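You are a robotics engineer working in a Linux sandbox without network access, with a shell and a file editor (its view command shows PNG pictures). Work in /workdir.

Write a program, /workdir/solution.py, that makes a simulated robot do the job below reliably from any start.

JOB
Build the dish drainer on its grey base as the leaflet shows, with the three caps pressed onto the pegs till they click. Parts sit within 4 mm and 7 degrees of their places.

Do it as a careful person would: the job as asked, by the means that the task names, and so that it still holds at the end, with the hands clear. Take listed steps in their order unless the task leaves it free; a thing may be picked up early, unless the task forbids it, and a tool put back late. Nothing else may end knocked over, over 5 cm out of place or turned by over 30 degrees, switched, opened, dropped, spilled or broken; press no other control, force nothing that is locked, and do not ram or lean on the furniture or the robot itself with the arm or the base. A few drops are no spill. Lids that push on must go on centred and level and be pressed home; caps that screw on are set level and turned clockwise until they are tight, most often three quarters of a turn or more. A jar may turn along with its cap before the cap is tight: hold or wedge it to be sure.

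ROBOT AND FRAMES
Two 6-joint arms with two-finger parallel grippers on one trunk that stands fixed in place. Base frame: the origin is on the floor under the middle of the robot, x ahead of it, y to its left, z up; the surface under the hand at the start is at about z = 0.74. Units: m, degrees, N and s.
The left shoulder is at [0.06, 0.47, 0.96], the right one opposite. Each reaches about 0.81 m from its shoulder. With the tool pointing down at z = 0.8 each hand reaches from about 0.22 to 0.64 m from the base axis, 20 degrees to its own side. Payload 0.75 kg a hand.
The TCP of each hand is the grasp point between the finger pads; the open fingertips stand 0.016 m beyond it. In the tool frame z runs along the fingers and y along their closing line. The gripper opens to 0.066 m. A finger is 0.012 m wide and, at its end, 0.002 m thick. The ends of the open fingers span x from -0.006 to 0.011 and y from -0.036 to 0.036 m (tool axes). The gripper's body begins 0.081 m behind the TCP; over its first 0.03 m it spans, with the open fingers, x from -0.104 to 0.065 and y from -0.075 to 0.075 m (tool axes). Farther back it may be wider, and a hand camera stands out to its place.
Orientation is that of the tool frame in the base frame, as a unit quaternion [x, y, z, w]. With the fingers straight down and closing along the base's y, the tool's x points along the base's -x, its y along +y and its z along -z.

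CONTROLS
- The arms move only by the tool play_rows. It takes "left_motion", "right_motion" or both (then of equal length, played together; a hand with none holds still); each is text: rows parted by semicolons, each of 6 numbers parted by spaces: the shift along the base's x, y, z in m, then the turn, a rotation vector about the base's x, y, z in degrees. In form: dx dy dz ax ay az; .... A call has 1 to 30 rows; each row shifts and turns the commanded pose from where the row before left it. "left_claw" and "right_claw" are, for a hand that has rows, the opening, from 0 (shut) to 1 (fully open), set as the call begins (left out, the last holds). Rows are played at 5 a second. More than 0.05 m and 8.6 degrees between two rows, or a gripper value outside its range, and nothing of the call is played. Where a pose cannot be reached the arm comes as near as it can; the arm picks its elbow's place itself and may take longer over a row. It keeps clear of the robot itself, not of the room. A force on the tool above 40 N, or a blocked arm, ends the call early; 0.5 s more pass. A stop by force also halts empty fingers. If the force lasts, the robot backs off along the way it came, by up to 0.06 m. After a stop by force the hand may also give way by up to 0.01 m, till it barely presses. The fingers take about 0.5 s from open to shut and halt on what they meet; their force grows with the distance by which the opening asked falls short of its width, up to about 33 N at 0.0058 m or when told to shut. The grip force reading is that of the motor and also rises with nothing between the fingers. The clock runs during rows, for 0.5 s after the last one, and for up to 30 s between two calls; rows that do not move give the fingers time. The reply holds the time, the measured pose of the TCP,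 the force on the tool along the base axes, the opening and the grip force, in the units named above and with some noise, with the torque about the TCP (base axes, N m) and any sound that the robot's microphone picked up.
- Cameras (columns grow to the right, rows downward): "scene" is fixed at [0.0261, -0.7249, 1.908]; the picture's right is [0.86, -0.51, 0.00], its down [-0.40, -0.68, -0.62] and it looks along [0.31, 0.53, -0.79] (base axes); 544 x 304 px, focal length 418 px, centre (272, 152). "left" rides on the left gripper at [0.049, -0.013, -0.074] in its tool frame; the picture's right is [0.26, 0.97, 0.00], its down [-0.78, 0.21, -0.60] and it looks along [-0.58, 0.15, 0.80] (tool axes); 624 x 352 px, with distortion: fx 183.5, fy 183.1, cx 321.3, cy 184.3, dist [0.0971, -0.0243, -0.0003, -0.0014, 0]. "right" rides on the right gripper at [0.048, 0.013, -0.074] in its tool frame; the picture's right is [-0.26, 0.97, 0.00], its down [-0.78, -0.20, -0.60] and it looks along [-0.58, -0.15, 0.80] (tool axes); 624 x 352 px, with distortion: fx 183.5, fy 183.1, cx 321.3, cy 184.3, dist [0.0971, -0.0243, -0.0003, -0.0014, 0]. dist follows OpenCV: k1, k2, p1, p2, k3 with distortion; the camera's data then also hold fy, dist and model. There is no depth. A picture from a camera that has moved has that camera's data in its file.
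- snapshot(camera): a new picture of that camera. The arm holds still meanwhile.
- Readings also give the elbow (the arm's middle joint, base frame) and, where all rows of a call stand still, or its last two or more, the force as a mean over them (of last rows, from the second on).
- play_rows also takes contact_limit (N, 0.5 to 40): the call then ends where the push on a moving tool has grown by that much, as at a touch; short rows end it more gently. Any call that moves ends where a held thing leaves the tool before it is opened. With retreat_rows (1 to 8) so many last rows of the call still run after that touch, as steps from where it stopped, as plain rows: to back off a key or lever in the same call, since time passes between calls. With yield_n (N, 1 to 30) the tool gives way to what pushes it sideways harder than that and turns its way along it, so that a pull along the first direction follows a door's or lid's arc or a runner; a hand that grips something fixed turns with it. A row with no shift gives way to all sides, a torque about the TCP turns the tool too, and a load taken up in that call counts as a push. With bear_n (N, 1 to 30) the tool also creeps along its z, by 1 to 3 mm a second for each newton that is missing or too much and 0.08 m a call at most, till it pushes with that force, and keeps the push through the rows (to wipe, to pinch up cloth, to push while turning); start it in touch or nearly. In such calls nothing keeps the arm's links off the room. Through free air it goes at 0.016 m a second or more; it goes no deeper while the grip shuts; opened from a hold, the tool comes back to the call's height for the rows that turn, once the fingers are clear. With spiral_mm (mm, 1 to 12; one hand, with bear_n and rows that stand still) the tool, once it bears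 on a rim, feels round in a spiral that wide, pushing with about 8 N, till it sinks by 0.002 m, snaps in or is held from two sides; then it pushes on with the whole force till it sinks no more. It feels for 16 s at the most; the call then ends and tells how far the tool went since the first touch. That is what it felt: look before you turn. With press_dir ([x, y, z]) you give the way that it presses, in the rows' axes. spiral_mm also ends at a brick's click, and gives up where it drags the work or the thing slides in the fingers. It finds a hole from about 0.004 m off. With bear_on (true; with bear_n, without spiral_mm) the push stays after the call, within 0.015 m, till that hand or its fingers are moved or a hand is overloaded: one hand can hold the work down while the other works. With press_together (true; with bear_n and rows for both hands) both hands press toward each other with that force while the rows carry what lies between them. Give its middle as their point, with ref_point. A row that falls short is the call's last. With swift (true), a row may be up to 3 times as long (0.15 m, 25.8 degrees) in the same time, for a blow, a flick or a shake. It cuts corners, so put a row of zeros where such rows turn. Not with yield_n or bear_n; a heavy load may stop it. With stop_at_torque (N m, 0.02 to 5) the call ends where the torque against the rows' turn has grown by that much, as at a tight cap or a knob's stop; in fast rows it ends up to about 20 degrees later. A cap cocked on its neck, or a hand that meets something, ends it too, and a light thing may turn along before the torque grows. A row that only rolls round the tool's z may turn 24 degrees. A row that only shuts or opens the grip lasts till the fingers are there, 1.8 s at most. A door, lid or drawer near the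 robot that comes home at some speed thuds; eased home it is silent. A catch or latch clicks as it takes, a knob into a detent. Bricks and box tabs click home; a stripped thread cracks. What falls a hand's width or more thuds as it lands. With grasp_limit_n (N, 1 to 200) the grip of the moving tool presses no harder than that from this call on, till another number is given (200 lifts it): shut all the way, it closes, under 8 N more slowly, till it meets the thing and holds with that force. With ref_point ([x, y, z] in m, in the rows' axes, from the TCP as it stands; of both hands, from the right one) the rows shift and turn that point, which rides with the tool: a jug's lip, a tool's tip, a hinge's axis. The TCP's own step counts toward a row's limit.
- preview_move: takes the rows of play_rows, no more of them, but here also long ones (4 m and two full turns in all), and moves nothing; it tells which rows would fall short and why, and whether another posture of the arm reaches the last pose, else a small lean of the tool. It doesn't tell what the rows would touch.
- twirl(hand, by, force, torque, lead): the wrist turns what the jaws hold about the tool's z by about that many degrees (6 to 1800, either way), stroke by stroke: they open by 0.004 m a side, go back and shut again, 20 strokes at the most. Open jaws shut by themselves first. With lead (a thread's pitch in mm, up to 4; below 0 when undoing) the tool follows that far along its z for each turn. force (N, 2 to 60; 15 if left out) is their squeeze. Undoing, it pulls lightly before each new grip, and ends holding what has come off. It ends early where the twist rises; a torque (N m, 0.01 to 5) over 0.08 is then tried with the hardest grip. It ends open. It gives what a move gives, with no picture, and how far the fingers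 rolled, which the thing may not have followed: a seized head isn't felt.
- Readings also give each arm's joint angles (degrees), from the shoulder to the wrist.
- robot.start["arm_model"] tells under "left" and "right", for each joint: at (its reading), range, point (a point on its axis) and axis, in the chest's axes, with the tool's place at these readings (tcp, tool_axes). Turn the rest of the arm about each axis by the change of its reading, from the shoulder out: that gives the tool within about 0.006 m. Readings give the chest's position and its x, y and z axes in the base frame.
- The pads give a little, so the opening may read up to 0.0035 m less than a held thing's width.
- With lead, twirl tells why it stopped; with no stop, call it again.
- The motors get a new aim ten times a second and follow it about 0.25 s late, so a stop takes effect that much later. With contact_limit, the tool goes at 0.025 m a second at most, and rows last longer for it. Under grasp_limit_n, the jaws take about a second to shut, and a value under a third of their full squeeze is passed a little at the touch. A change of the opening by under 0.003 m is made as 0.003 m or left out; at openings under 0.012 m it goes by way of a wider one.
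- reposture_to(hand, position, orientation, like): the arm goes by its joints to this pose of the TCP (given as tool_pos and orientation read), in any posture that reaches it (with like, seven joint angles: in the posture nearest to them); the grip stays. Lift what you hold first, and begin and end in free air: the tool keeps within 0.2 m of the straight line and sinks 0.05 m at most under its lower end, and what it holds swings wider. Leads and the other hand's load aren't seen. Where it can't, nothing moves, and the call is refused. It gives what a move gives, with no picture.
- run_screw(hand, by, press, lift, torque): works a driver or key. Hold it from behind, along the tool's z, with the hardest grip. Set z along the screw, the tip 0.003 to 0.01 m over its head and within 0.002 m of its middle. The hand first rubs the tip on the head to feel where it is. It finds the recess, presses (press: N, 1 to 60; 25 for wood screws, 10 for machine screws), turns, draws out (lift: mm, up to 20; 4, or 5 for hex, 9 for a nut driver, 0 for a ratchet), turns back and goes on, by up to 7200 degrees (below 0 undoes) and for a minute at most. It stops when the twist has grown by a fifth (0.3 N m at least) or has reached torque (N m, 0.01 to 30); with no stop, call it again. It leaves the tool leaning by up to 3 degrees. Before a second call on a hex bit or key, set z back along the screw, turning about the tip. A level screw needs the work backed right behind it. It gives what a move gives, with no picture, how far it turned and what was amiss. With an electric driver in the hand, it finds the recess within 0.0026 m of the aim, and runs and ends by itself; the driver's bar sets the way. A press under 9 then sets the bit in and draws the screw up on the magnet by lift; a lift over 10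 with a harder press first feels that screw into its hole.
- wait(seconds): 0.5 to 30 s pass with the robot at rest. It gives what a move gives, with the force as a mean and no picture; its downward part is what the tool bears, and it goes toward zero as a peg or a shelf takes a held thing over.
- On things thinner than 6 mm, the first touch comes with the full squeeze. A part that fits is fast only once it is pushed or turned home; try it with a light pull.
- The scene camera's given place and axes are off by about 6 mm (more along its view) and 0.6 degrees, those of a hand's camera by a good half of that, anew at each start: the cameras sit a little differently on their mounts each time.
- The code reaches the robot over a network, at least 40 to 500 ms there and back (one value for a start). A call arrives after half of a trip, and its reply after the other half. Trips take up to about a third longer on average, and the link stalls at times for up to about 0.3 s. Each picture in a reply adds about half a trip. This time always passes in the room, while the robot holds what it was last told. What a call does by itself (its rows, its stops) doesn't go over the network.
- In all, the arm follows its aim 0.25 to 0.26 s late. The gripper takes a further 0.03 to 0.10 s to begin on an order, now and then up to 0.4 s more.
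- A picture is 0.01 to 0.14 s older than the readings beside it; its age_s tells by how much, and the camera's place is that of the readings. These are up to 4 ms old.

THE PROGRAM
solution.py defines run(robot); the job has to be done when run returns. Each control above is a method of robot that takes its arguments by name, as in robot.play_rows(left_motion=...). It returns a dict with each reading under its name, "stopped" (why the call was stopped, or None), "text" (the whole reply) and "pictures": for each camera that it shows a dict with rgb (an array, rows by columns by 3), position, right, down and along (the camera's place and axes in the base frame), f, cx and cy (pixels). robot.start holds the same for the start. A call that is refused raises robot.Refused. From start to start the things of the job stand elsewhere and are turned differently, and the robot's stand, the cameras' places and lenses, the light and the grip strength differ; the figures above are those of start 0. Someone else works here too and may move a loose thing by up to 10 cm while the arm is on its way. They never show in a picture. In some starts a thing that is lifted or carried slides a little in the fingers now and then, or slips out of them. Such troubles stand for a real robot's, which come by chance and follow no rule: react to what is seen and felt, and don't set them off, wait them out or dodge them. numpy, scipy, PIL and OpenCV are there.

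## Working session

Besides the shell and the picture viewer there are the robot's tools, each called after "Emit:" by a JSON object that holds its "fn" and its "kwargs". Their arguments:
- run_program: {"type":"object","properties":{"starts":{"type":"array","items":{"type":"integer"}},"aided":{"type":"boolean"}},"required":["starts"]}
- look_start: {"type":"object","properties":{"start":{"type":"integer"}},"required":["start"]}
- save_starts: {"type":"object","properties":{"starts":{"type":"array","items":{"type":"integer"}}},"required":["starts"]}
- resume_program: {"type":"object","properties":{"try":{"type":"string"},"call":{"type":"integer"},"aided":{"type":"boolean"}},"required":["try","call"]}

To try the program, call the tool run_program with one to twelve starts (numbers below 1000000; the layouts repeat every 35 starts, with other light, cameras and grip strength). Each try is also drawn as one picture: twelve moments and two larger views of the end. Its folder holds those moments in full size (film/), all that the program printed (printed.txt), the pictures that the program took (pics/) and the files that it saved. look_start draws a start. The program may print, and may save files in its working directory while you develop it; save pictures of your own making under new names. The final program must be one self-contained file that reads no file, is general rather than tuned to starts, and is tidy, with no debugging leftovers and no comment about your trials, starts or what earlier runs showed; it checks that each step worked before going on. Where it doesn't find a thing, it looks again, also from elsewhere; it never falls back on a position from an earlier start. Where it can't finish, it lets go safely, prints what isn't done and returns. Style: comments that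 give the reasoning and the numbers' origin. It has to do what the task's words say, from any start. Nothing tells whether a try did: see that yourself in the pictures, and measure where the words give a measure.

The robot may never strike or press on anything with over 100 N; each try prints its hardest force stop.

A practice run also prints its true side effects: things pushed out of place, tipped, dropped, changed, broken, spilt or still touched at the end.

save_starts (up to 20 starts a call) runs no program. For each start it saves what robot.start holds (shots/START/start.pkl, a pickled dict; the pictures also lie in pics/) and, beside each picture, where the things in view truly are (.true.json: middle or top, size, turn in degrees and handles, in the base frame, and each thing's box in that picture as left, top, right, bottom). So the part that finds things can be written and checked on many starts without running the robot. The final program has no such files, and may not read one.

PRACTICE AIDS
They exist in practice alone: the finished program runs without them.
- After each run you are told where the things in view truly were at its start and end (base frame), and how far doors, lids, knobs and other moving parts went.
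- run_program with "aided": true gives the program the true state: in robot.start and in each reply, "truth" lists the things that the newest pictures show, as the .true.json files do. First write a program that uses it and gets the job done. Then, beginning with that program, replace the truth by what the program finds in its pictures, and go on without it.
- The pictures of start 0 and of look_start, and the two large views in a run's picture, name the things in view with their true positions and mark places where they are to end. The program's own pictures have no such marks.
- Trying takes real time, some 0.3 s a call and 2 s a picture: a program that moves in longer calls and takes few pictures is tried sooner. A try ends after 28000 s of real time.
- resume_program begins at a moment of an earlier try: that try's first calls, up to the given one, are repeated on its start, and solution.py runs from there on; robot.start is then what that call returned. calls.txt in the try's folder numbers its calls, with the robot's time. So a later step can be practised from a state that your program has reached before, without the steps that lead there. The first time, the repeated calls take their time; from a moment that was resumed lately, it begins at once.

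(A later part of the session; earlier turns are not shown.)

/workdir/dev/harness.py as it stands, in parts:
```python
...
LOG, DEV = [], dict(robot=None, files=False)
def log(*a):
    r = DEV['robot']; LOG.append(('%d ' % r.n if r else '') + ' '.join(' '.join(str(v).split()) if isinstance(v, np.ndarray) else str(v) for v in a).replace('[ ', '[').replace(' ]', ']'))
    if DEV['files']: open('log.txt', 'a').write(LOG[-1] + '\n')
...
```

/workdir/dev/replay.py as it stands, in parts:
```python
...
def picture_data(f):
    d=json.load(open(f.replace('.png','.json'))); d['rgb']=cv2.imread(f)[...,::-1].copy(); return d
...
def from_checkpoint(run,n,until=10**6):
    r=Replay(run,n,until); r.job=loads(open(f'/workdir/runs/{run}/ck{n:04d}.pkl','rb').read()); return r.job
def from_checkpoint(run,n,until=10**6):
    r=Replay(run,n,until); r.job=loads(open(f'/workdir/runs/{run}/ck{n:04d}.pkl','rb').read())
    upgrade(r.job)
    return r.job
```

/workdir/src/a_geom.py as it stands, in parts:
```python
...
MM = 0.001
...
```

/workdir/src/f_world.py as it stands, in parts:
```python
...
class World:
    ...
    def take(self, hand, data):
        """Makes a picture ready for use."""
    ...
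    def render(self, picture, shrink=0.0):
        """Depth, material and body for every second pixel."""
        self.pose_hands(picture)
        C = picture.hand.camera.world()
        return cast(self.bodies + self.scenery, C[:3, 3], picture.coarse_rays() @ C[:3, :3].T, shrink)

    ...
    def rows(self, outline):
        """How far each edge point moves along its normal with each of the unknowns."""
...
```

```bash
cd /workdir; cat src/f_world.py; cat dev/replay.py
```

```text
# ----------------------------------------------------------------------------
# What is known: the poses of the parts and the errors of both arms, with one
# covariance over all of them (an iterated Kalman filter on the edges seen).
# ----------------------------------------------------------------------------
TABLE_Z = 0.74


def sigma(x, y, z, rx, ry, rz):
    """Six standard deviations, given in mm and degrees."""
    return np.array([x * MM, y * MM, z * MM, rx * DEG, ry * DEG, rz * DEG])


def level(xy, yaw):
    """The uncertainty of a thing that is known to stand flat."""
    return sigma(xy, xy, 0.15, 0.05, 0.05, yaw)


def adjoint(T):
    """Takes a twist in the frame T to the frame of T's parent."""
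    R, (x, y, z) = T[:3, :3], T[:3, 3]
    return np.block([[R, np.array([[0, -z, y], [z, 0, -x], [-y, x, 0]]) @ R], [np.zeros((3, 3)), R]])


class Hand:
    """Where a hand truly is. The task puts it some millimetres and degrees off its readings; an offset for
    each joint and for the arm's base explains that to 0.5 mm and 0.08 degrees, and 'slack' holds the rest."""
    SLACK = sigma(0.5, 0.5, 0.5, 0.08, 0.08, 0.08)

    def __init__(self, world, name, start):
        self.world, self.name = world, name
        model = start["arm_model"][name]
        read = pose(Rotation.from_matrix(np.array(model["tool_axes"]).T).as_matrix(),
                    np.add(model["tcp"], start["chest position"]))
        self.given_mount = inv(read) @ Picture(start["pictures"][name]).given
        self.tool = Node(name + " tool", read)
        self.base = world.add(Node(name + " base", shift(*SHOULDER[name])), sigma(7, 4, 3, 0.3, 0.3, 0.3))
        self.offsets = world.add(Angles(name + " offsets", np.zeros(6)), np.array([1.2, 0.6, 0.6, 3, 2, 2.8]) * DEG)
        self.slack = world.add(Node(name + " slack", np.eye(4)), self.SLACK)
        self.camera = world.add(Node(name + " camera", self.given_mount, self.tool), sigma(2, 2, 3.5, 0.25, 0.25, 0.25))
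        self.q, self.gap = inverse(name, read), start[name + "_finger_gap"]
        self.last_seen, self.whites = read, []

    def tool_at(self, q):
        return self.base.T @ shift(*-SHOULDER[self.name]) @ forward(self.name, q + self.offsets.T)[0] @ self.slack.T

    def nominal(self, T):
        """The true pose T as an arm without errors in base and slack would have to take it."""
        return shift(*SHOULDER[self.name]) @ inv(self.base.T) @ T @ inv(self.slack.T)

    def angles_for(self, T, near=None):
        return inverse(self.name, self.nominal(T), near) - self.offsets.T

    def sensitivity(self, q):
        """The tool's own twist for a change of the base, of the offsets and of the slack."""
        true_q = q + self.offsets.T
        R = forward(self.name, true_q)[0][:3, :3]
        return {self.base: adjoint(inv(self.tool.T) @ self.base.T),
                self.offsets: np.kron(np.eye(2), R.T) @ jacobian(self.name, true_q), self.slack: np.eye(6)}

    def forget_slack(self):
        """The slack holds for one neighbourhood: it fades over 0.15 m or 40 degrees."""
        way = untwist(inv(self.last_seen) @ self.tool.T)
        keep = np.exp(-np.linalg.norm(way[:3]) / 0.15 - np.linalg.norm(way[3:]) / (40 * DEG) - 0.03)
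        self.slack.T = twist(keep * untwist(self.slack.T))
        self.world.loosen(self.slack, self.SLACK * np.sqrt(1 - keep ** 2), keep)
        self.last_seen = self.tool.T


class World:
    """'bodies' are the things whose place is known; 'scenery' only stands in the way of hands and eyes."""

    def __init__(self):
        self.index, self.P, self.hands, self.bodies, self.scenery = {}, np.zeros((0, 0)), {}, [], []

    def add(self, node, spread):
        self.index[node] = len(self.index)
        self.P = np.pad(self.P, (0, 6))
        self.loosen(node, spread)
        return node

    def block(self, node):
        return slice(6 * self.index[node], 6 * self.index[node] + 6)

    def loosen(self, node, spread, keep=1.0, axes=None):
        """Adds uncertainty, along the node's own axes or those of the frame 'axes' (given in the node's frame)."""
        b = self.block(node)
        self.P[b] *= keep
        self.P[:, b] *= keep
        A = np.eye(6) if axes is None else adjoint(axes)
        self.P[b, b] += A @ np.diag(np.square(spread)) @ A.T

    def put(self, node, T, spread, parent=None, axes=None):
        """Starts the node afresh at T under 'parent'."""
        node.T, node.parent = T, parent
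        self.loosen(node, spread, 0.0, axes)
        self.bodies = [body for body in self.bodies if body is not node] + [node]

    def forget(self, node):
        self.bodies = [body for body in self.bodies if node not in body.chain()]

    def turn_round(self, node):
        """Takes the other end of a symmetric thing for its front."""
        b, signs = self.block(node), np.array([-1, -1, 1, -1, -1, 1])
        node.T = node.T @ flat(0, 0, np.pi)
        self.P[b] *= signs[:, None]
        self.P[:, b] *= signs

    def spread(self, node):
        return np.sqrt(np.diag(self.P)[self.block(node)])

    def save(self):
        return {node: (node.T, node.parent) for node in self.index}, self.P.copy(), self.bodies

    def restore(self, saved):
        for node, (T, parent) in saved[0].items():
            node.T, node.parent = T, parent
        self.P, self.bodies = saved[1].copy(), saved[2]
        self.pose_hands()

    def shift_from(self, saved, x):
        for node, i in self.index.items():
            node.T = node.moved(saved[0][node][0], x[6 * i:6 * i + 6])

    def pose_hands(self, picture=None):
        """Sets the hands as they stood for that picture, or as they stand now."""
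        for name, hand in self.hands.items():
            hand.tool.T = hand.tool_at(hand.q if picture is None else picture.angles[name])

    def take(self, hand, data):
        """Makes a picture ready for use."""
        picture = Picture(data)
        hand.q = refine(hand.name, hand.q, picture.given @ inv(hand.given_mount))
        picture.hand, picture.gap = hand, hand.gap
        picture.angles = {name: h.q.copy() for name, h in self.hands.items()}
        self.pose_hands()
        hand.forget_slack()
        self.pose_hands()
        self.prepare(picture)
        return picture

    def prepare(self, picture):
        hand = picture.hand
        C = hand.camera.world()
        picture.free[:] = True
        picture.hide(fingers(round(picture.gap / MM)), hand.camera.T, 4 + int(2.5 * self.spread(hand.camera)[:2].max() / MM))
        for other in self.hands.values():
            seen_from = inv(other.tool.T) @ C
            if other is not hand and np.linalg.norm(seen_from[:3, 3]) < 0.55:
                picture.hide(fingers(round(other.gap / MM)) + PALM, seen_from, 4)
        rays = picture.coarse_rays() @ C[:3, :3].T
        x, y, _ = (C[:3, 3] + rays * ((TABLE_Z - C[2, 3]) / np.minimum(rays[:, 2:], -1e-3))).T
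        bare = (np.abs(x - 0.52) < 0.24) & (np.abs(y) < 0.6)
        bare[bare] = np.isinf(cast([body for body in self.bodies if body.shape.material == GREY], C[:3, 3], rays[bare])[0])
        picture.classify(picture.full_size(bare) > 0, hand.whites)

    def render(self, picture, shrink=0.0):
        """Depth, material and body for every second pixel."""
        self.pose_hands(picture)
        C = picture.hand.camera.world()
        return cast(self.bodies + self.scenery, C[:3, 3], picture.coarse_rays() @ C[:3, :3].T, shrink)

    def support(self, picture):
        """For each body, how many pixels it should fill and which share of them has its colour."""
        bodies, (_, material, which) = self.bodies, self.render(picture, 1.5 * MM)
        pixels, coloured = np.zeros((2, len(bodies)))
        for kind, like in picture.like.items():
            m = (material == kind) & picture.free[::2, ::2].ravel()
            black = (picture.light < -1.3) & (kind in (GREY, WALNUT))    # dark things show no hue in deep shade
            pixels += 4 * np.bincount(which[m], minlength=len(bodies))
            coloured += 4 * np.bincount(which[m], ((like > 0.3) | black)[::2, ::2].ravel()[m], len(bodies))
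        self.pose_hands()
        return {body: (n, k / max(n, 1)) for body, n, k in zip(bodies, pixels, coloured)}

    def rows(self, outline):
        """How far each edge point moves along its normal with each of the unknowns."""
        hands = list(self.hands.values())
        columns = {**self.index, **{hand.tool: len(self.index) + i for i, hand in enumerate(hands)}}
        J = outline.jacobian(columns)
        for hand in hands:
            of_tool = J[:, 6 * columns[hand.tool]:6 * columns[hand.tool] + 6]
            if of_tool.any():
                for node, M in hand.sensitivity(outline.picture.angles[hand.name]).items():
                    J[:, self.block(node)] += of_tool @ M
        return J[:, :len(self.P)]

    def outline(self, picture, bodies):
        self.pose_hands(picture)
        outline = Outline(picture, picture.hand.camera, bodies, self.bodies)
        outline.locate()
        return outline

    def blur(self, J, P=None):
        """How unsure each point's place is, in pixels."""
        return np.sqrt(np.maximum(((J @ (self.P if P is None else P)) * J).sum(1), 0))

    def doubt(self, body, points, covariance=None):
        """How unsure these points of the body are across its axis, against its parent."""
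        P = self.P[self.block(body), self.block(body)] if covariance is None else covariance
        return max(np.sqrt(np.trace(A @ P @ A.T) / 2) for point in points for A in [adjoint(shift(*-np.array(point)))[:2]])

    def foresee(self, picture, body, T):
        """The covariance that a held body would be left with after a picture like this one from the tool pose T."""
        picture.hand.tool.T = T
        outline = Outline(picture, picture.hand.camera, [body], self.bodies)
        outline.locate()
        J = outline.jacobian({body: 0})
        self.pose_hands()
        P = self.P[self.block(body), self.block(body)]
        return np.linalg.solve(np.eye(6) + P @ J.T @ (J * (2 * outline.weight * ~outline.creases())[:, None]), P)

    def scan(self, pictures, bodies):
        """Where the expectation is too vague for the nearest edge to be the right one: tries many poses
        within it against all edges near by, and draws the next ones round the best."""
        views = []
        for picture in pictures:
            o = self.outline(picture, bodies)
            if len(o.P) > 5:
                J = self.rows(o)
                s, score, _ = o.evidence(np.clip(3 * self.blur(J).max(), 3, 45))
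                views.append((J, s[0], score * (o.weight * ~o.creases())[:, None]))
        if not views:
            return np.zeros(len(self.P))
        values, vectors = np.linalg.eigh(self.P)
        root = vectors * np.sqrt(np.maximum(values, 0))
        _, reach, ways = np.linalg.svd(np.vstack([v[0] for v in views]) @ root, full_matrices=False)
        basis = root @ ways[:8].T
        scale = reach[0] / np.sqrt(sum(len(v[0]) for v in views))
        random, mean, spread = np.random.default_rng(0), np.zeros(basis.shape[1]), np.eye(basis.shape[1])
        for width in np.geomspace(max(scale / 4, 0.7), 0.7, 5):
            z = random.multivariate_normal(mean, spread, 1200)
            z[0] = mean
            total = -0.15 * (z ** 2).sum(1)
            for J, first, score in views:
                wide = ndimage.gaussian_filter1d(ndimage.maximum_filter1d(score, int(2 * width) | 1, axis=1), width, axis=1)
                at = np.rint(2 * (z @ (J @ basis).T - first)).astype(int)
                total += np.pad(wide, ((0, 0), (1, 1)))[np.arange(len(J)), np.clip(at + 1, 0, wide.shape[1] + 1)].sum(1)
            best = z[np.argsort(-total)[:40]]
            mean = best[0]
            spread = (best - mean).T @ (best - mean) / len(best) + 1e-6 * np.eye(len(mean))
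        return basis @ mean

    def fit(self, pictures, bodies, scan=False, guess=None):
        """Takes the bodies' edges in. Returns for each body how much of it shows, and which share of that fits."""
        if not bodies:
            return {}
        saved, eye = self.save(), np.eye(len(self.P))
        x = self.scan(pictures, bodies) if scan else np.zeros(len(eye)) if guess is None else guess
        self.shift_from(saved, x)
        H, outlines, widest = np.zeros_like(eye), [], 6.0 if scan or guess is not None else 14.0
        for narrowing in range(6):
            outlines = [o for o in (self.outline(p, bodies) for p in pictures) if len(o.P) > 2]
            for o in outlines:
                self.pose_hands(o.picture)
                o.reach = np.clip(3 * self.blur(self.rows(o)) + 1.5, 2, max(widest, 2))
                o.match(o.reach)
            for iteration in range(3):
                H, g = np.zeros_like(eye), np.zeros(len(eye))
                for o in outlines:
                    self.pose_hands(o.picture)
                    o.locate()
                    J, e, c = self.rows(o), o.residual(), np.maximum(o.reach / (2 + 1.5 * iteration), 0.45)
                    w = o.strength * o.weight / (c * (1 + (e / c) ** 2)) ** 2 * np.where(o.creases(), 0.15 * (o.reach < 3), 1)
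                    H += J.T @ (J * w[:, None])
                    g += J.T @ (w * e)
                x = np.linalg.solve(eye + self.P @ H, self.P @ (g + H @ x))
                self.shift_from(saved, x)
            widest = 0.55 * max((np.percentile(o.reach, 90) for o in outlines), default=0)
            if widest < 1.2 and narrowing:
                break
        self.P = np.linalg.solve(eye + self.P @ H, self.P)
        self.P = (self.P + self.P.T) / 2
        shown, fitting = np.zeros((2, len(bodies)))
        for o in outlines:
            self.pose_hands(o.picture)
            o.locate()
            weight = o.weight * ~o.creases()
            shown += np.bincount(o.owner, weight, len(bodies))
            fitting += np.bincount(o.owner, weight * (np.abs(o.residual()) < 0.9) * (o.strength > 0.12), len(bodies))
        self.outlines = outlines
        self.pose_hands()
        return {body: (n, k / max(n, 1e-6)) for body, n, k in zip(bodies, shown, fitting)}

    def refit(self, pictures, before, spreads):
        """Fits everything anew to all these pictures at once, from what was known of the hands 'before' them.
        That outvotes an early mistake, which would stay in a fit picture by picture."""
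        guess, self.P = np.zeros(len(self.P)), before[1].copy()
        for node in self.index:
            if node in self.bodies:
                self.loosen(node, spreads(node), 0.0)
            elif node.kind is None:
                old = before[0][node][0]
                guess[self.block(node)], node.T = node.T - old if isinstance(node, Angles) else untwist(inv(old) @ node.T), old
        return self.fit(pictures, self.bodies, guess=guess)

    def fit_mount(self, hand, pictures):
        """Finds the camera's place on the hand from the open fingers. In the mean of several pictures
        they stay sharp while the background blurs."""
        grey = cv2.GaussianBlur(np.mean([p.rgb.mean(2) for p in pictures], 0), (0, 0), 0.6)
        lens, edges = pictures[0], np.repeat(FINGER_EDGES, (4, 14, 14), 0)
        along = np.r_[np.linspace(0.2, 0.8, 4), np.linspace(0.08, 0.92, 14), np.linspace(0.08, 0.92, 14)][:, None]
        points = edges[:, 0] + along * (edges[:, 1] - edges[:, 0]) + (0, lens.gap / 2, 0)
        points, ahead = (np.vstack([p, p * (1, -1, 1)]) for p in (points, points + 0.001 * (edges[:, 1] - edges[:, 0])))
        side = np.repeat([1, -1], len(edges))[:, None]
        b, saved = self.block(hand.camera), self.save()

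        def pixels(x, which=points):
            return lens.project(apply(inv(saved[0][hand.camera][0] @ twist(x)), which))[0]

        def contrast(uv, normal):
            """How much lighter it is just outside the finger than just inside."""
            out, inside = ((uv + k * normal).astype(np.float32) for k in (0.5, -0.5))
            return np.maximum(cv2.remap(grey, out[..., 0], out[..., 1], cv2.INTER_LINEAR)
                              - cv2.remap(grey, inside[..., 0], inside[..., 1], cv2.INTER_LINEAR), 0)

        x, H, eye = np.zeros(len(self.P)), np.zeros_like(self.P), np.eye(len(self.P))
        normal = unit(pixels(x[b], ahead) - pixels(x[b]))[:, ::-1] * (-1, 1) * side
        # A millimetre is 2.5 px this close, so the search begins on a grid over three sigmas.
        grid = np.array(list(itertools.product(np.arange(-7, 7.1, 0.7), np.arange(-7, 7.1, 0.7), np.arange(-10, 11, 2)))) * MM
        seen = lens.project((apply(inv(hand.camera.T), points) - grid[:, None]).reshape(-1, 3))[0].reshape(len(grid), -1, 2)
        rise = contrast(seen, 3 * normal)
        x[b][:3] = grid[np.argmax((rise / (rise + 25)).sum(1))]
        for reach in (4, 3, 2, 2):
            uv = pixels(x[b])
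            s = np.arange(-2 * reach - 1, 2 * reach + 2) / 2
            rise = contrast(uv[:, None] + s[:, None] * normal[:, None], normal[:, None])
            best = np.argmax((rise * np.exp(-0.5 * (s / reach) ** 2))[:, 1:-1], 1) + 1
            lo, top, hi = (rise[np.arange(len(best)), best + i] for i in (-1, 0, 1))
            goal = uv + (s[best] + np.clip(0.25 * (lo - hi) / np.minimum(lo - 2 * top + hi, -1e-6), -0.5, 0.5))[:, None] * normal
            J = np.stack([((pixels(x[b] + 1e-6 * d) - uv) * normal).sum(1) * 1e6 for d in np.eye(6)], 1)
            for iteration in range(3):
                e, c = ((goal - pixels(x[b])) * normal).sum(1), max(0.5, reach / (2 + 1.5 * iteration))
                w = 0.2 * top / (top + 8) / (c * (1 + (e / c) ** 2)) ** 2
                H[b, b], g = J.T @ (J * w[:, None]), np.zeros(len(x))
                g[b] = J.T @ (w * e)
                x = np.linalg.solve(eye + self.P @ H, self.P @ (g + H @ x))
        share = np.mean(np.abs(e) < 0.8)
        if share > 0.7:
            self.shift_from(saved, x)
            self.P = np.linalg.solve(eye + self.P @ H, self.P)
            self.pose_hands()
        return share
import sys,glob,os; sys.path.insert(0,'/workdir'); os.chdir('/workdir')
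for f in sorted(glob.glob('/workdir/src/[a-y]_*.py'))+['dev/harness.py']: exec(compile(open(f).read(),f,'exec'))
from tools import *
def picture_data(f):
    d=json.load(open(f.replace('.png','.json'))); d['rgb']=cv2.imread(f)[...,::-1].copy(); return d
class Replay:
    class Refused(Exception): pass
    class End(BaseException): pass
    def __init__(s,run,after=0,until=10**6):
        s.log=[l for l in pickle.load(open(f'/workdir/runs/{run}/log.pkl','rb'))]; s.i=0; s.n=after; s.last={}; s.truth=[]
        s.start=pickle.load(open(f'/workdir/runs/{run}/start.pkl','rb')) if os.path.exists(f'/workdir/runs/{run}/start.pkl') else None
        snaps=[l[0] for l in s.log if l[1]=='snapshot']
        files=sorted([f for f in glob.glob(f'/workdir/runs/{run}/pics/*.png') if '/000_' not in f and 'scene' not in f],key=lambda f:int(f.split('/')[-1].split('_')[0]))
        s.files=dict(zip(snaps,files if len(files)<=len(snaps) or s.log[0][0]==1 else files[-len(snaps):]))
        s.log=[l for l in s.log if after<l[0]<=until]; DEV['robot']=s; s.prev=None
    def __getattr__(s,name):
        if name.startswith('__'): raise AttributeError(name)
        def call(**kw):
            skipped=None
            while True:
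                if s.i>=len(s.log): raise Replay.End()
                n,what,k,r=s.log[s.i]
                if what==name or what=='snapshot': break
                s.i+=1; skipped=r
            if skipped is not None:
                for arm in s.job.arms.values(): arm.read(skipped)
                s.prev=skipped
            if what!=name: return s.prev
            s.i+=1; r=dict(r); s.n=n; s.last=r
            if name=='snapshot': r['pictures']={k['camera']:picture_data(s.files[n])}; s.truth=r.get('truth',[])
            else: s.prev=r
            return r
        return call
def from_checkpoint(run,n,until=10**6):
    r=Replay(run,n,until); r.job=loads(open(f'/workdir/runs/{run}/ck{n:04d}.pkl','rb').read()); return r.job
def from_checkpoint(run,n,until=10**6):
    r=Replay(run,n,until); r.job=loads(open(f'/workdir/runs/{run}/ck{n:04d}.pkl','rb').read())
    upgrade(r.job)
    return r.job
```

```bash
cd /workdir/tmp; cat sv.py | head; grep " CK " ../runs/041_start116/log.txt | head -8 | tr '\n' ';'; cat > c1.py <<'EOF'
from sv import *
run,ck,n=sys.argv[1],int(sys.argv[2]),int(sys.argv[3])
job=from_checkpoint(run,ck); r=DEV['robot']; sc=job.scene
for a in job.arms.values(): print(a.name,len(a.whites),np.percentile(a.whites,[10,50,90],axis=0).round(3).tolist(), 'last',np.round(a.whites[-4:],2).tolist())
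arm=job.arms[sys.argv[4]]
pic=sc.take(arm,picture_data(r.files[n]))
print('white',pic.white)
_,mat,which=sc.render(pic,1.5*MM)
log_=np.log(pic.smooth+6)[::2,::2].reshape(-1,3); warm=log_[:,0]-log_[:,2]; green=log_[:,1]-(log_[:,0]+log_[:,2])/2
fr=pic.free[::2,::2].ravel()
for i,b in enumerate(sc.bodies):
    m=(which==i)&fr&(mat>0)
    if m.sum()>50: print(b.kind,m.sum(),np.percentile(pic.smooth[::2,::2].reshape(-1,3)[m],[20,50,80],axis=0).round().tolist(),np.percentile(warm[m],[20,50,80]).round(2),np.percentile(green[m],[20,50,80]).round(3))
m=(which<0)&fr if (which<0).any() else (mat==0)&fr
print('rest',m.sum(),np.percentile(pic.smooth[::2,::2].reshape(-1,3)[m],[10,20,50,80],axis=0).round().tolist())
EOF
python3 c1.py 041_start116 212 212 left
```

```text
import sys; sys.path.insert(0,'/workdir/dev')
from replay import *
import time
LAY=pickle.load(open('dev/lay.pkl','rb'))
def survey_data(run):
    start=pickle.load(open(f'runs/{run}/start.pkl','rb')); log=pickle.load(open(f'runs/{run}/log.pkl','rb'))
    files=sorted(f for f in glob.glob(f'runs/{run}/pics/*.png') if '/000_' not in f and 'scene' not in f)
    class Rb: pass
    r=Rb(); r.start=start
    w=Scene(); w.hands={h:Arm(w,h,r) for h in HANDS}; P={h:[] for h in HANDS}
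37 CK survey t None;66 CK bearer t None;102 CK bearer t None;130 CK hoop rail t None;164 CK hoop rail t None;193 CK peg rail t None;212 CK trouble t None;215 CK trouble t None;left 47 [[-0.131, 0.01, 5.175], [-0.013, 0.011, 5.339], [0.003, 0.058, 5.395]] last [[-0.10000000149011612, 0.05999999865889549, 5.369999885559082], [-0.12999999523162842, 0.05999999865889549, 5.260000228881836], [-0.14000000059604645, 0.05000000074505806, 5.440000057220459], [0.23000000417232513, 0.07000000029802322, 4.949999809265137]]
right 16 [[0.002, 0.009, 4.97], [0.01, 0.011, 5.176], [0.014, 0.011, 5.247]] last [[0.0, 0.009999999776482582, 5.119999885559082], [0.0, 0.009999999776482582, 5.199999809265137], [-0.0, 0.009999999776482582, 5.130000114440918], [0.0, 0.009999999776482582, 5.199999809265137]]
white [0.233 0.067 4.949]
holder 2091 [[131.0, 124.0, 99.0], [152.0, 139.0, 110.0], [167.0, 153.0, 120.0]] [0.21 0.32 0.36] [0.062 0.072 0.085]
peg 161 [[97.0, 80.0, 47.0], [132.0, 109.0, 64.0], [166.0, 146.0, 91.0]] [0.56 0.64 0.69] [0.151 0.161 0.169]
cup 1355 [[66.0, 120.0, 124.0], [78.0, 154.0, 159.0], [87.0, 165.0, 169.0]] [-0.7  -0.64 -0.54] [0.23  0.289 0.324]
tray 6387 [[77.0, 92.0, 93.0], [96.0, 114.0, 114.0], [122.0, 152.0, 156.0]] [-0.28 -0.23 -0.13] [0.054 0.061 0.075]
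bearer 53 [[153.0, 144.0, 93.0], [193.0, 178.0, 114.0], [241.0, 231.0, 166.0]] [0.37 0.45 0.51] [0.151 0.169 0.182]
hoop rail 2232 [[215.0, 202.0, 130.0], [228.0, 218.0, 149.0], [242.0, 235.0, 166.0]] [0.36 0.41 0.49] [0.153 0.163 0.181]
hoop rail 2913 [[165.0, 155.0, 97.0], [203.0, 196.0, 131.0], [235.0, 223.0, 153.0]] [0.39 0.44 0.51] [0.153 0.173 0.194]
peg rail 4084 [[172.0, 164.0, 109.0], [235.0, 223.0, 151.0], [254.0, 253.0, 181.0]] [0.31 0.41 0.49] [0.143 0.159 0.177]
rest 10800 [[117.0, 129.0, 128.0], [226.0, 245.0, 235.0], [254.0, 254.0, 254.0], [255.0, 255.0, 255.0]]
```

```bash
cd /workdir; for s in 119 121; do n=$(grep -n "TROUBLE stopped" runs/041_start$s/log.txt | head -1 | cut -d: -f1); sed -n "$((n-16)),$((n+12))p" runs/041_start$s/log.txt | grep -v "see \[" | cut -c1-150; echo; done
```

```text
713   press 7 [0.7 -0.4 0.8] F [-3.4 -3. 8.1] 
714   press 10 [1.8 1. 0.5] F [5.5 4.7 13.] 
715   press 13 [0.6 1. 0.4] F [4.7 5. 14.3] 
716   press 16 [-2.9 -1.6 0.8] F [6.9 5.8 7.9] 
717   press 19 [0.2 1.1 0.4] F [-5.2 -4.1 14.1] 
718   !! heard: snap
718   press 22 [0.5 0.3 -0.4] F [3.8 4.4 17.2] heard: snap
723   END [-0.1 -0.2 0.6 -0. -0. -0.]
723 CK cap t None
723 route cap 3.5
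723 PICK right cap [0.34 -0.264 0.74] reach 0.336 lean 11 q456 21 31 -92
732   !! stops so far: 1, the hardest at 40 N | stopped in row 1 (right hand): the force on the tool passed its limit at 40 N (the readings are from a
732 TROUBLE stopped in row 1 (right hand): the force on the tool passed its limit at 40 N (the readings are from after the stop); the commanded pose i
732 CK trouble t 885.9
733   !! stops so far: 1, the hardest at 40 N
734   !! stops so far: 1, the hardest at 40 N
734 CK cap t 888.8
734 route cap 3.6
734 PICK right cap [0.371 -0.436 0.74] reach 0.320 lean 11 q456 19 35 -121
735   !! stops so far: 1, the hardest at 40 N
737   !! stops so far: 1, the hardest at 40 N
738   !! stops so far: 1, the hardest at 40 N
739   !! stops so far: 1, the hardest at 40 N
740   !! stops so far: 1, the hardest at 40 N

726   press 10 [-1.8 -2.3 0.5] F [8.9 9.3 6.2] 
727   press 13 [1.8 1.2 0.2] F [-5.4 -8.1 8.8] 
728   press 16 [-0.3 -0.6 0.4] F [7.8 8.4 8.6] 
729   press 19 [-0.1 1.8 -0.3] F [-4.9 -5.7 13.5] 
730   press 22 [-0.9 -1.3 0.2] F [6.3 8. 12.2] 
731   !! heard: snap
731   press 25 [1.9 -0.1 -1.4] F [-5.9 -7.3 16.] heard: snap
736   END [-0.5 0.5 1.2 -0.1 0. -0.]
736 CK cap t None
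736 route cap 6.9
736 PICK right cap [0.272 -0.359 0.74] reach 0.268 lean 20 q456 29 37 -147
753   !! stops so far: 1, the hardest at 40 N | stopped in row 1 (right hand): the force on the tool passed its limit at 40 N (the readings are from a
753 TROUBLE stopped in row 1 (right hand): the force on the tool passed its limit at 40 N (the readings are from after the stop); the commanded pose i
753 CK trouble t 960.1
754   !! stops so far: 1, the hardest at 40 N
755   !! stops so far: 1, the hardest at 40 N
755 CK cap t 963.3
755 route cap 7.1
755 PICK right cap [0.272 -0.359 0.74] reach 0.297 lean 15 q456 -1 42 -1
756   !! stops so far: 1, the hardest at 40 N
757   !! stops so far: 1, the hardest at 40 N
758    WIDE [10.76 0.96] [0.1 -1.3 0. 0. -0. 0.]
759   !! stops so far: 1, the hardest at 40 N
760   !! stops so far: 1, the hardest at 40 N
```

```bash
cd /workdir; for s in 119 123 128; do n=$(grep -n "TROUBLE the bearer is not home" runs/041_start$s/log.txt | head -1 | cut -d: -f1); sed -n "$((n-11)),$((n+3))p" runs/041_start$s/log.txt | cut -c1-170; echo; done; sed -n '/def settle/,/^    def [a-z]/p' src/j_scene.py
```

```text
180 PLACE left bearer [0.256 0.068 0.746] reach 0.433 lean 1 q456 0 47 42
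184    see [-0.3 0.1 0.4] bearer [-0. 0. -0.1 -0.1 -0. -0.] 48/0.60 c0.88 T(-3 6 -0 y0.3 t0) tray T(-3 7 0 y-0.0 t0)
186    see [-0.2 -0. -0.] bearer [-0. -0. -0. -0.1 -0. 0.] 49/0.63 c0.88 T(-3 6 -0 y-0.1 t0) tray T(-3 7 0 y-0.0 t0)
198   plunge [0.5 0.4 11.] 0.7 3 [0. -0.2 5.9] F [1.7 -1.4 4.2] sd [0.3 0.4] 
199   plunge [0.5 0.4 11.] 0.7 3 [-0.3 -0.9 0.3] F [-2.8 5.6 2.3] sd [0.3 0.4] 
200   down [0.1 -1. 0.2] F [-2.2 3.5 1.9]
201    see [-0. -0.1 -0.] bearer [0.3 -0. -0. -0.1 -0.3 -0.] 48/0.64 c0.88 T(-2 6 -1 y0.1 t0) tray T(-3 7 0 y-0.0 t0)
201   home [0.4 -0.1 -0.3] 0.1
205    see [0. -0.2 0.3] bearer [0.6 0.7 -0.5 0.4 0.1 0.1] 69/0.85 c0.98 T(-2 5 -0 y0.1 t1) tray T(-3 7 0 y-0.0 t0)
205    WIDE [70.98 0.93] [-1.4 0.1 -2.9 0. 3. 0.1]
205   END [-0.8 0.9 -3.4 0.4 3.2 0.2]
205 TROUBLE the bearer is not home
205 CK trouble t None
206 CK bearer t 291.1
206 route bearer 3.1

183   plunge [0.6 -0.1 11.4] 0.7 1 [1. 0.9 7.] F [-2. 2. 3.1] sd [0.2 0.4] 
186    see [0.1 -0. -0.1] bearer [-0.1 -0. 0. 0. 0.3 -0.1] 69/0.71 c0.89 T(-0 1 -2 y0.0 t-2) tray T(-2 2 0 y0.0 t0)
188    see [-0.1 0. -0.2] bearer [-0. -0. 0. 0. 0. -0.] 68/0.73 c0.89 T(0 1 -2 y0.1 t-2) tray T(-2 2 0 y-0.0 t0)
191   plunge [-0.7 0.1 11.2] 0.7 0 [1.3 0.5 5.5] F [-1.8 2.3 2.4] sd [0.2 0.5] 
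192   plunge [-0.7 0.1 11.2] 0.7 0 [1.8 -0.2 0.6] F [1.2 0.4 5.] sd [0.2 0.5] 
193   down [1.6 -0.5 -0.3] F [0.1 2.3 4.3]
194    see [-0.2 0. -0.1] bearer [-0.2 0.1 -0.7 -0. 1.3 0.1] 67/0.71 c0.90 T(0 1 -2 y-0.0 t0) tray T(-2 2 0 y0.0 t0)
194   home [1.6 -0.2 -1.3] 0.5
198    see [0.2 -0.3 0.] bearer [0.5 1.3 -0.9 -0.4 -0.2 -0.2] 66/0.77 c0.96 T(0 0 -1 y-0.2 t0) tray T(-2 2 0 y0.1 t0)
198    WIDE [67.97 0.86] [-0.7 0.5 -3.1 0.4 2.8 0.3]
198   END [-0.2 1.8 -4. 0. 2.6 0.1]
198 TROUBLE the bearer is not home
198 CK trouble t None
199 CK bearer t 267.9
199 route bearer 1.7

130 PLACE left bearer [0.491 0.26 0.746] reach 0.480 lean 0 q456 0 53 -28
134    see [-0.1 0.3 0.2] bearer [0.1 -0. -0. -0. -0. 0.] 40/0.80 c1.00 T(5 12 -1 y0.7 t0) tray T(7 11 0 y1.5 t0)
136    see [-0.1 0.2 -0.] bearer [0. -0. -0. -0. -0. 0.] 40/0.79 c1.00 T(5 11 -0 y1.5 t0) tray T(7 11 0 y1.5 t0)
139   plunge [-0. 0.5 12.4] 0.6 0 [0.1 0. 5.9] F [-8.1 5.1 4.6] sd [0.5 0.3] 
140   plunge [-0. 0.5 12.4] 0.6 0 [0.7 0.5 0.6] F [-6.8 3.5 4.9] sd [0.5 0.3] 
141   down [0.8 0.5 0.5] F [-7.5 4.4 4.3]
142    see [-0.2 0.1 0.1] bearer [-0.3 0. 0.1 0. 0.7 -0.2] 40/0.94 c1.00 T(5 11 -0 y1.3 t-0) tray T(7 11 0 y1.5 t0)
142   home [0.3 0.5 0.3] 1.5
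146    see [-0. -0.1 0.] bearer [-0.4 0.4 -0.1 0.1 0.1 -0.2] 44/0.98 c1.00 T(5 11 0 y1.2 t0) tray T(7 11 0 y1.5 t0)
146    WIDE [64.92 0.98] [-1.5 -0. 1.9 1. 0.6 0.1]
146   END [-1.9 0.4 1.9 1.1 0.7 -0.2]
146 TROUBLE the bearer is not home
146 CK trouble t None
147 CK bearer t 219.4
147 route bearer 5.2

    def settle(self, body):
        """Tells from a part's pose whether it is home in a seat or slot, stands on the table or lies astray."""
        X, feet = body.world(), KINDS[body.kind].feet
        self.vacate(body)
        body.handling = handling(body.kind, X)
        lean = np.cross(X[:3, 2], UP)
        upright = pose(rot(lean) @ X[:3, :3], X[:3, 3])
        for spot in self.spots(body.kind):
            goal = spot.goal()
            # Of the headings in which the part looks alike it takes the seat's, since other seats follow it.
            turn = max(spot.kind.turns, key=lambda turn: goal[:3, 0] @ (X @ turn)[:3, 0])
            off = apply(X @ turn, feet) - apply(goal, feet)
            # A seat leaves under 2 mm of play, and what stands on its rim is 7 mm higher at least; so a part at
            # the right height is in it. One that others are seated on is there, however little of it shows.
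            measure = 1 + 2 * any(seat.body and spot in seat.supports for seats in self.seats.values() for seat in seats)
            near = np.abs(off[:, 2]).max() < 0.003 * measure and np.linalg.norm(off[:, :2], axis=1).max() < 0.0045 * measure
            if spot.body is None and near and X[2, 2] > np.cos(5 * DEG * measure):
                T = shift(0, 0, goal[2, 3] - X[2, 3]) @ (X if body.kind in IN_HOLE else upright) @ turn
                spot.body = body
                return self.put(body, inv(spot.parent.world()) @ T, IN_HOLE.get(body.kind, level(0.7, 0.3)), spot.parent)
        for floor, parent in ((TABLE_Z, None), (TABLE_Z + 0.006, self.tray)):
            if np.abs(apply(X, feet)[:, 2] - floor).max() < 0.0028 and X[2, 2] > np.cos(5 * DEG):
                T = shift(0, 0, floor - X[2, 3]) @ upright
                return self.put(body, T if parent is None else inv(parent.T) @ T, level(1, 0.5), parent)
        if len(body.handling.turns) > 2:    # a round part is described with its y level, so that a grasp closes level
            X = X @ flat(0, 0, np.arctan2(-X[2, 1], -X[2, 0]))
        return self.put(body, X, sigma(1.5, 1.5, 1.5, 2, 2, 1))

    def obstacles(self, *without):
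```

```bash
cd /workdir/tmp; cat > f1.py <<'EOF'
import pickle,sys,numpy as np
run,a,b=sys.argv[1],int(sys.argv[2]),int(sys.argv[3]); h=sys.argv[4]
for n,name,kw,r in pickle.load(open(f'/workdir/runs/{run}/log.pkl','rb')):
    if a<=n<=b:
        if name=='snapshot': print(n,'snap'); continue
        m=kw.get(h+'_motion',''); rows=np.array([[float(x) for x in q.split()] for q in m.split(';')]) if m else np.zeros((1,6))
        print(n,len(rows),(rows.sum(0)*[1e3,1e3,1e3,1,1,1]).round(1).tolist(),kw.get(h+'_claw'),r[h+'_tool_pos'],r[h+'_contact_force'],r[h+'_joint angles'],r[h+'_finger_gap'])
EOF
python3 f1.py 041_start119 724 733 right; grep "^72[4-9]\|^73[0-2]" ../runs/041_start119/log.txt | cut -c1-160; python3 f1.py 041_start121 742 754 right;  grep "^74[2-9]\|^75[0-3]" ../runs/041_start121/log.txt | cut -c1-160
```

```text
724 9 [-105.9, -208.4, -84.8, -3.2, -0.1, 60.6] 0.46969696969696967 [0.3405, -0.278, 0.8636] [5.5, 4.0, -2.6] [28.6, 7.7, 0.0, 121.4, 12.8, 49.8, -83.2] 0.0311
725 3 [-3.6, 3.0, -49.4, -0.3, 0.9, 0.6] 0.46969696969696967 [0.3381, -0.277, 0.8218] [2.1, 0.3, 3.2] [28.9, 12.9, 0.0, 124.5, 15.2, 41.2, -86.4] 0.0311
726 snap
727 2 [5.8, 4.0, -36.3, 0.3, -0.4, -0.0] 0.46969696969696967 [0.339, -0.276, 0.7824] [-4.1, -3.3, 2.7] [28.9, 19.7, 0.0, 124.7, 17.6, 35.3, -89.2] 0.0311
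728 snap
729 2 [-0.8, 3.9, -21.2, 0.1, -0.1, -0.1] 0.46969696969696967 [0.3386, -0.2723, 0.7619] [-4.4, -3.1, 3.6] [29.6, 23.2, 0.0, 124.6, 19.0, 31.6, -90.6] 0.0311
730 snap
731 1 [1.2, -2.7, -0.8, 0.1, 0.1, -0.6] 0.46969696969696967 [0.339, -0.2717, 0.7608] [-3.2, -1.0, 3.9] [29.5, 23.4, 0.0, 124.5, 19.7, 31.4, -91.1] 0.0311
732 3 [0.0, 0.0, 0.0, 0.0, 0.0, 0.0] 0.0 [0.3404, -0.2708, 0.7623] [-0.5, -0.7, 1.8] [29.5, 23.2, 0.0, 124.5, 19.9, 31.2, -91.2] 0.0166
733 3 [0.0, 0.0, 0.0, 0.0, 0.0, 0.0] 0.37272727272727274 [0.3401, -0.2701, 0.7624] [-0.8, 0.6, 0.7] [29.5, 23.2, 0.0, 124.5, 20.3, 31.2, -91.6] 0.0247
726    see [-0.4 0.4 -0.3] cap [0. -0. 0. -0. 0. 0.] 12/1.00 c1.00 T(0 6 -0 y-0.0 t0) tray T(-2 8 0 y-0.0 t0)
728    see [-0.1 -0.3 0.2] cap [0. -0. 0. -0. -0. -0.] 15/0.96 c1.00 T(0 6 -0 y-0.0 t0) tray T(-2 8 0 y-0.0 t0)
730    see [-0.2 0.2 -0.2] cap [0. -0. 0. -0. -0. -0.] 16/1.00 c1.00 T(0 6 0 y-0.0 t0) tray T(-2 8 0 y-0.0 t0)
732   !! stops so far: 1, the hardest at 40 N | stopped in row 1 (right hand): the force on the tool passed its limit at 40 N (the readings are from after the s
732 TROUBLE stopped in row 1 (right hand): the force on the tool passed its limit at 40 N (the readings are from after the stop); the commanded pose is now the 
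732 CK trouble t 885.9
742 1 [-1.2, -2.1, 0.1, 0.1, 0.6, -0.5] 0.46969696969696967 [0.2781, -0.3666, 0.7764] [-0.9, 1.3, 2.5] [13.1, 14.8, 0.0, 138.6, 24.1, 38.9, -148.3] 0.0308
743 1 [2.3, -0.2, 2.9, -0.2, -0.6, -0.5] 0.46969696969696967 [0.2767, -0.3675, 0.7766] [4.1, 2.3, -4.7] [13.0, 14.8, 0.0, 138.6, 23.6, 39.3, -147.6] 0.0308
744 1 [1.8, -0.2, 0.1, -0.1, -0.6, -0.1] 0.46969696969696967 [0.2787, -0.3677, 0.7775] [4.6, 1.4, -4.8] [13.0, 14.5, 0.0, 138.6, 23.7, 38.8, -147.5] 0.0308
745 snap
746 2 [-8.6, 7.6, -23.0, 0.2, 0.5, 0.9] 0.46969696969696967 [0.2742, -0.3619, 0.7575] [2.3, 0.4, 3.2] [14.7, 18.2, 0.0, 139.6, 27.0, 33.8, -149.3] 0.0308
747 1 [11.5, 1.3, 2.6, 0.6, -0.9, -0.3] 0.46969696969696967 [0.2795, -0.3591, 0.7584] [-4.5, -0.6, 3.1] [14.6, 18.6, 0.0, 138.5, 27.3, 34.5, -150.1] 0.0308
748 1 [-10.6, -4.1, -0.5, -0.5, 0.6, 0.2] 0.46969696969696967 [0.2744, -0.361, 0.7566] [3.8, 2.4, -4.3] [14.7, 18.6, 0.0, 139.3, 27.1, 34.1, -150.1] 0.0308
749 1 [-1.7, -0.2, 0.5, 0.1, 0.4, -0.1] 0.46969696969696967 [0.2713, -0.3619, 0.7563] [5.1, 1.0, -3.7] [14.7, 18.6, 0.0, 139.6, 27.0, 34.4, -150.1] 0.0308
750 snap
751 1 [12.0, 3.4, 2.8, 0.5, -1.4, -0.4] 0.46969696969696967 [0.2765, -0.3604, 0.7581] [-2.2, 0.1, -3.7] [14.6, 18.5, 0.0, 138.8, 27.1, 34.6, -150.0] 0.0308
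752 1 [-11.2, -3.6, -2.8, -0.5, 1.2, -0.0] 0.46969696969696967 [0.2732, -0.3614, 0.7566] [4.7, 0.3, -3.7] [14.6, 18.5, 0.0, 139.5, 27.3, 34.0, -150.0] 0.0308
753 3 [0.0, 0.0, 0.0, 0.0, 0.0, 0.0] 0.0 [0.2728, -0.3614, 0.7571] [-1.3, -1.0, 2.7] [14.5, 18.5, 0.0, 139.6, 27.5, 34.2, -150.0] 0.0137
754 3 [0.0, 0.0, 0.0, 0.0, 0.0, 0.0] 0.3287878787878788 [0.2729, -0.3611, 0.7571] [0.1, -0.1, 1.9] [14.5, 18.5, 0.0, 139.6, 27.6, 34.2, -150.3] 0.0218
745    see [-0.2 -0.1 -0.2] cap [0. -0. -0. 0. -0. -0.] 15/1.00 c1.00 T(-202 -430 -126 y-0.0 t0) tray T(-4 1 0 y0.5 t0)
750    see [0. -0.2 -0.1] cap [-0. -0. -0. 0. -0. -0.] 14/0.98 c1.00 T(-202 -430 -126 y-0.0 t0) tray T(-4 1 0 y0.5 t0)
753   !! stops so far: 1, the hardest at 40 N | stopped in row 1 (right hand): the force on the tool passed its limit at 40 N (the readings are from after the s
753 TROUBLE stopped in row 1 (right hand): the force on the tool passed its limit at 40 N (the readings are from after the stop); the commanded pose is now the 
753 CK trouble t 960.1
```

```bash
cd /workdir; cat src/g_arm.py
```

```text
# ----------------------------------------------------------------------------
# Driving an arm. Each joint is a spring with dry friction: its command has to
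# lead it by the sag under its load, plus a band of play toward where it goes.
# ----------------------------------------------------------------------------
GIVE = np.array([0.2, 0.14, 0.15, 0.4, 0.4, 0.8]) * DEG     # turn of each joint per N m
REACH = 0.586           # shoulder to wrist; the straight arm's 0.606 leaves no room to steer
FULL_GAP = 0.066
STILL = np.array([0.03, 0.04, 0.06, 0.1, 0.08, 0.15]) * DEG    # not worth a move: each is some 0.3 mm at the tool


class Stopped(Exception):
    """A move ended early."""


def weight_torques(hand, q):
    """What the links' weights (0.8, 0.7 and 0.8 kg explain the sag) do to the joints."""
    T, points, axes = forward(hand, q)
    masses = ((1, (points[1] + points[2]) / 2, 0.8), (2, (points[2] + points[4]) / 2, 0.7), (3, points[4] + 0.09 * T[:3, 2], 0.8))
    return np.array([sum(9.81 * m * axes[j] @ np.cross(UP, at - points[j]) for link, at, m in masses if link >= j)
                     for j in range(3)] + [0, 0, 0])


class Arm(Hand):
    def __init__(self, world, name, robot):
        super().__init__(world, name, robot.start)
        self.robot = robot
        self.read(robot.start)
        self.claw, self.wide, self.hold, self.failed = 1.0, np.zeros(6), None, []
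        self.lose_command()

    def read(self, reply):
        name, mirror = self.name, -1 if self.name == "left" else 1
        angles = np.delete(reply[name + "_joint angles"], 2) * DEG * (mirror, 1, 1, mirror, 1, mirror)
        self.q = refine(name, angles, pose(Rotation.from_quat(reply[name + "_orientation"]).as_matrix(), reply[name + "_tool_pos"]))
        self.gap, self.force = reply[name + "_finger_gap"], np.array(reply[name + "_contact_force"])
        self.tool.T = self.tool_at(self.q)
        self.heard = " ".join(line for line in reply.get("text", "").splitlines() if line.startswith("heard"))

    def sag_and_play(self, q):
        """The shoulder's friction grows with its load; the bands were measured in small steps to and fro."""
        load = weight_torques(self.name, q)
        return -GIVE * load, np.array([0.3, 0.11 * abs(load[1]) + 0.03, 0.58, 0.1, 0.1, 0.36]) * DEG + self.wide

    def lose_command(self):
        """At the start and after a stop the command is not known exactly."""
        self.bias, self.side = np.zeros(6), np.zeros(6)
        self.command = forward(self.name, self.q + self.sag_and_play(self.q)[0])[0]

    def lead(self):
        return refine(self.name, refine(self.name, self.q, self.command), self.command) - self.q

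    def play(self, commands, still=0, **options):
        """Takes the command through these poses, in rows that stay under the limits of 0.05 m and 8.6 degrees."""
        rows = []
        for T in commands:
            step = np.r_[T[:3, 3] - self.command[:3, 3], rotvec(T[:3, :3] @ self.command[:3, :3].T) / DEG]
            n = 1 + int(max(np.linalg.norm(step[:3]) / 0.049, np.linalg.norm(step[3:]) / 8.5))
            rows += [step / n] * n
            self.command = T
        rows += [np.zeros(6)] * still
        for i in range(0, len(rows), 30):
            text = ";".join(" ".join("%.6f" % v for v in row) for row in rows[i:i + 30])
            reply = self.robot.play_rows(**{self.name + "_motion": text, self.name + "_claw": self.claw}, **options)
            for arm in self.world.hands.values():
                arm.read(reply)
            if reply["stopped"] or "out of reach" in reply["text"]:
                self.lose_command()
                if "commanded pose is now the measured one" in reply["text"]:
                    self.command = forward(self.name, self.q)[0]
                raise Stopped(reply["stopped"] or "out of reach")
        return reply

    def follow(self, path, still=0, learn=True, push=np.zeros(6)):
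        """Takes the joints through these readings. In free air, what is left of the lead is learnt as bias.
        'push' is a force and a torque that the tool is to exert at the end."""
        before, last, side, commands = self.q, self.q.copy(), self.side.copy(), []
        for i, q in enumerate(path):
            moving = np.abs(q - last) > STILL
            side[moving], last[moving] = np.sign(q - last)[moving], q[moving]
            sag, play = self.sag_and_play(q)
            strain = GIVE * (push @ jacobian(self.name, q)) * (i + 1) / len(path)
            command = last + sag + self.bias + play * side + strain
            commands.append(forward(self.name, np.clip(command, JOINT_LOW, JOINT_HIGH))[0])
        self.play(commands, still)
        self.side = side
        if learn:
            short = (last - self.q) * (last != before)
            far = np.abs(last - before).max() > 8 * DEG
            self.bias += short * (0.6 if far else np.array([0.4, 0.4, 0.35, 0.25, 0.25, 0.25]))
            self.wide += short * side * (0.03 if far else 0.08)

    def line(self, T, step=0.02, still=0, learn=True):
        """Straight to the true pose T."""
        A = self.tool_at(self.q)
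        way, turn = T[:3, 3] - A[:3, 3], rotvec(T[:3, :3] @ A[:3, :3].T)
        n = 1 + int(max(np.linalg.norm(way) / step, np.linalg.norm(turn) / (6 * DEG)))
        self.through([pose(rot(turn * s) @ A[:3, :3], A[:3, 3] + way * s) for s in np.arange(1, n + 1) / n], still, learn)

    def miss(self, T, lever=0.05):
        way = untwist(inv(T) @ self.tool_at(self.q))
        return np.linalg.norm(way[:3]) + lever * np.linalg.norm(way[3:])

    def settle(self, T, within=0.7 * MM, step=0.02):
        """The motors' aims come in steps of about 0.5 mm at the tool, so there is no coming nearer than that."""
        for _ in range(4):
            self.line(T, step)
            if self.miss(T) < within:
                break

    def pull_in(self, T, stretch=0.0):
        """T, leant as far as the wrist cannot bend, and drawn level toward the shoulder as far as it is out of reach."""
        for _ in range(4):
            w = wrist_of(self.name, self.nominal(T))
            over = np.hypot(*w[:2]) - np.sqrt(max((REACH + stretch) ** 2 - w[2] ** 2, 0.01))
            T = shift(*-unit(w[:2]) * max(over, 0)) @ T
            q = self.angles_for(T)
            if q[4] < JOINT_HIGH[4] - 3 * DEG:
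                break
            T = pose(rot(forward(self.name, q)[2][4] * 0.7 * (JOINT_HIGH[4] - 4 * DEG - q[4])) @ T[:3, :3], T[:3, 3])
        return T

    def droop(self, T):
        """How far the tool points below the forearm's line. At zero the wrist flips over."""
        _, _, _, roll, bend, _ = inverse(self.name, self.nominal(T))
        return np.sin(bend) * np.cos(roll)

    def drooped(self, T, least):
        axis = heading(self.angles_for(T)[0] + np.pi / 2)
        for _ in range(5):
            T = pose(rot(0.6 * axis * max(least - self.droop(T), 0)) @ T[:3, :3], T[:3, 3])
        return T

    def across(self, A, B, step=0.035):
        """Poses after A up to B. Lean and turn change apart, so that what is level at both ends stays level.
        The turn goes the way round that the hand's joint allows, and the wrist is kept from going straight."""
        ends = []
        for T in (A, B):
            R = T[:3, :3] @ pointing()
            turn = np.arctan2(R[1, 0] - R[0, 1], R[0, 0] + R[1, 1])
            q = self.angles_for(T)
            ends.append(np.r_[T[:3, 3], rotvec(rot(-turn * UP) @ R), q[0] - q[5] + wrap(turn - q[0] + q[5])])
        change = ends[1] - ends[0]
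        n = 1 + int(max(np.linalg.norm(change[:3]) / step, np.linalg.norm(change[3:]) / (7 * DEG)))
        least = min(0.25, self.droop(A), self.droop(B))
        return [self.pull_in(self.drooped(pose(rot(v[6] * UP) @ rot(v[3:6]) @ pointing(), v[:3]), least))
                for v in np.linspace(*ends, n + 1)[1:]]

    def climb(self, T, z, start=None):
        """Straight up or down over T to the height z, in steps that begin and end short."""
        start = T[2, 3] if start is None else start
        s = np.linspace(0, 1, 3 + int(abs(z - start) / 0.03))[1:]
        self.through([self.pull_in(shift(0, 0, start - T[2, 3] + (z - start) * k) @ T) for k in s * s * (3 - 2 * s)])

    def through(self, poses, still=0, learn=True):
        self.follow(list(itertools.accumulate(poses, lambda q, P: self.angles_for(P, q), initial=self.q))[1:], still, learn)

    def grip(self, gap, rows=3):
        self.claw = float(np.clip(gap / FULL_GAP, 0, 1))
        self.play([], rows)

    def look(self):
        picture = self.world.take(self, self.robot.snapshot(camera=self.name)["pictures"][self.name])
        picture.n = self.robot.n  #dev
        return picture
```

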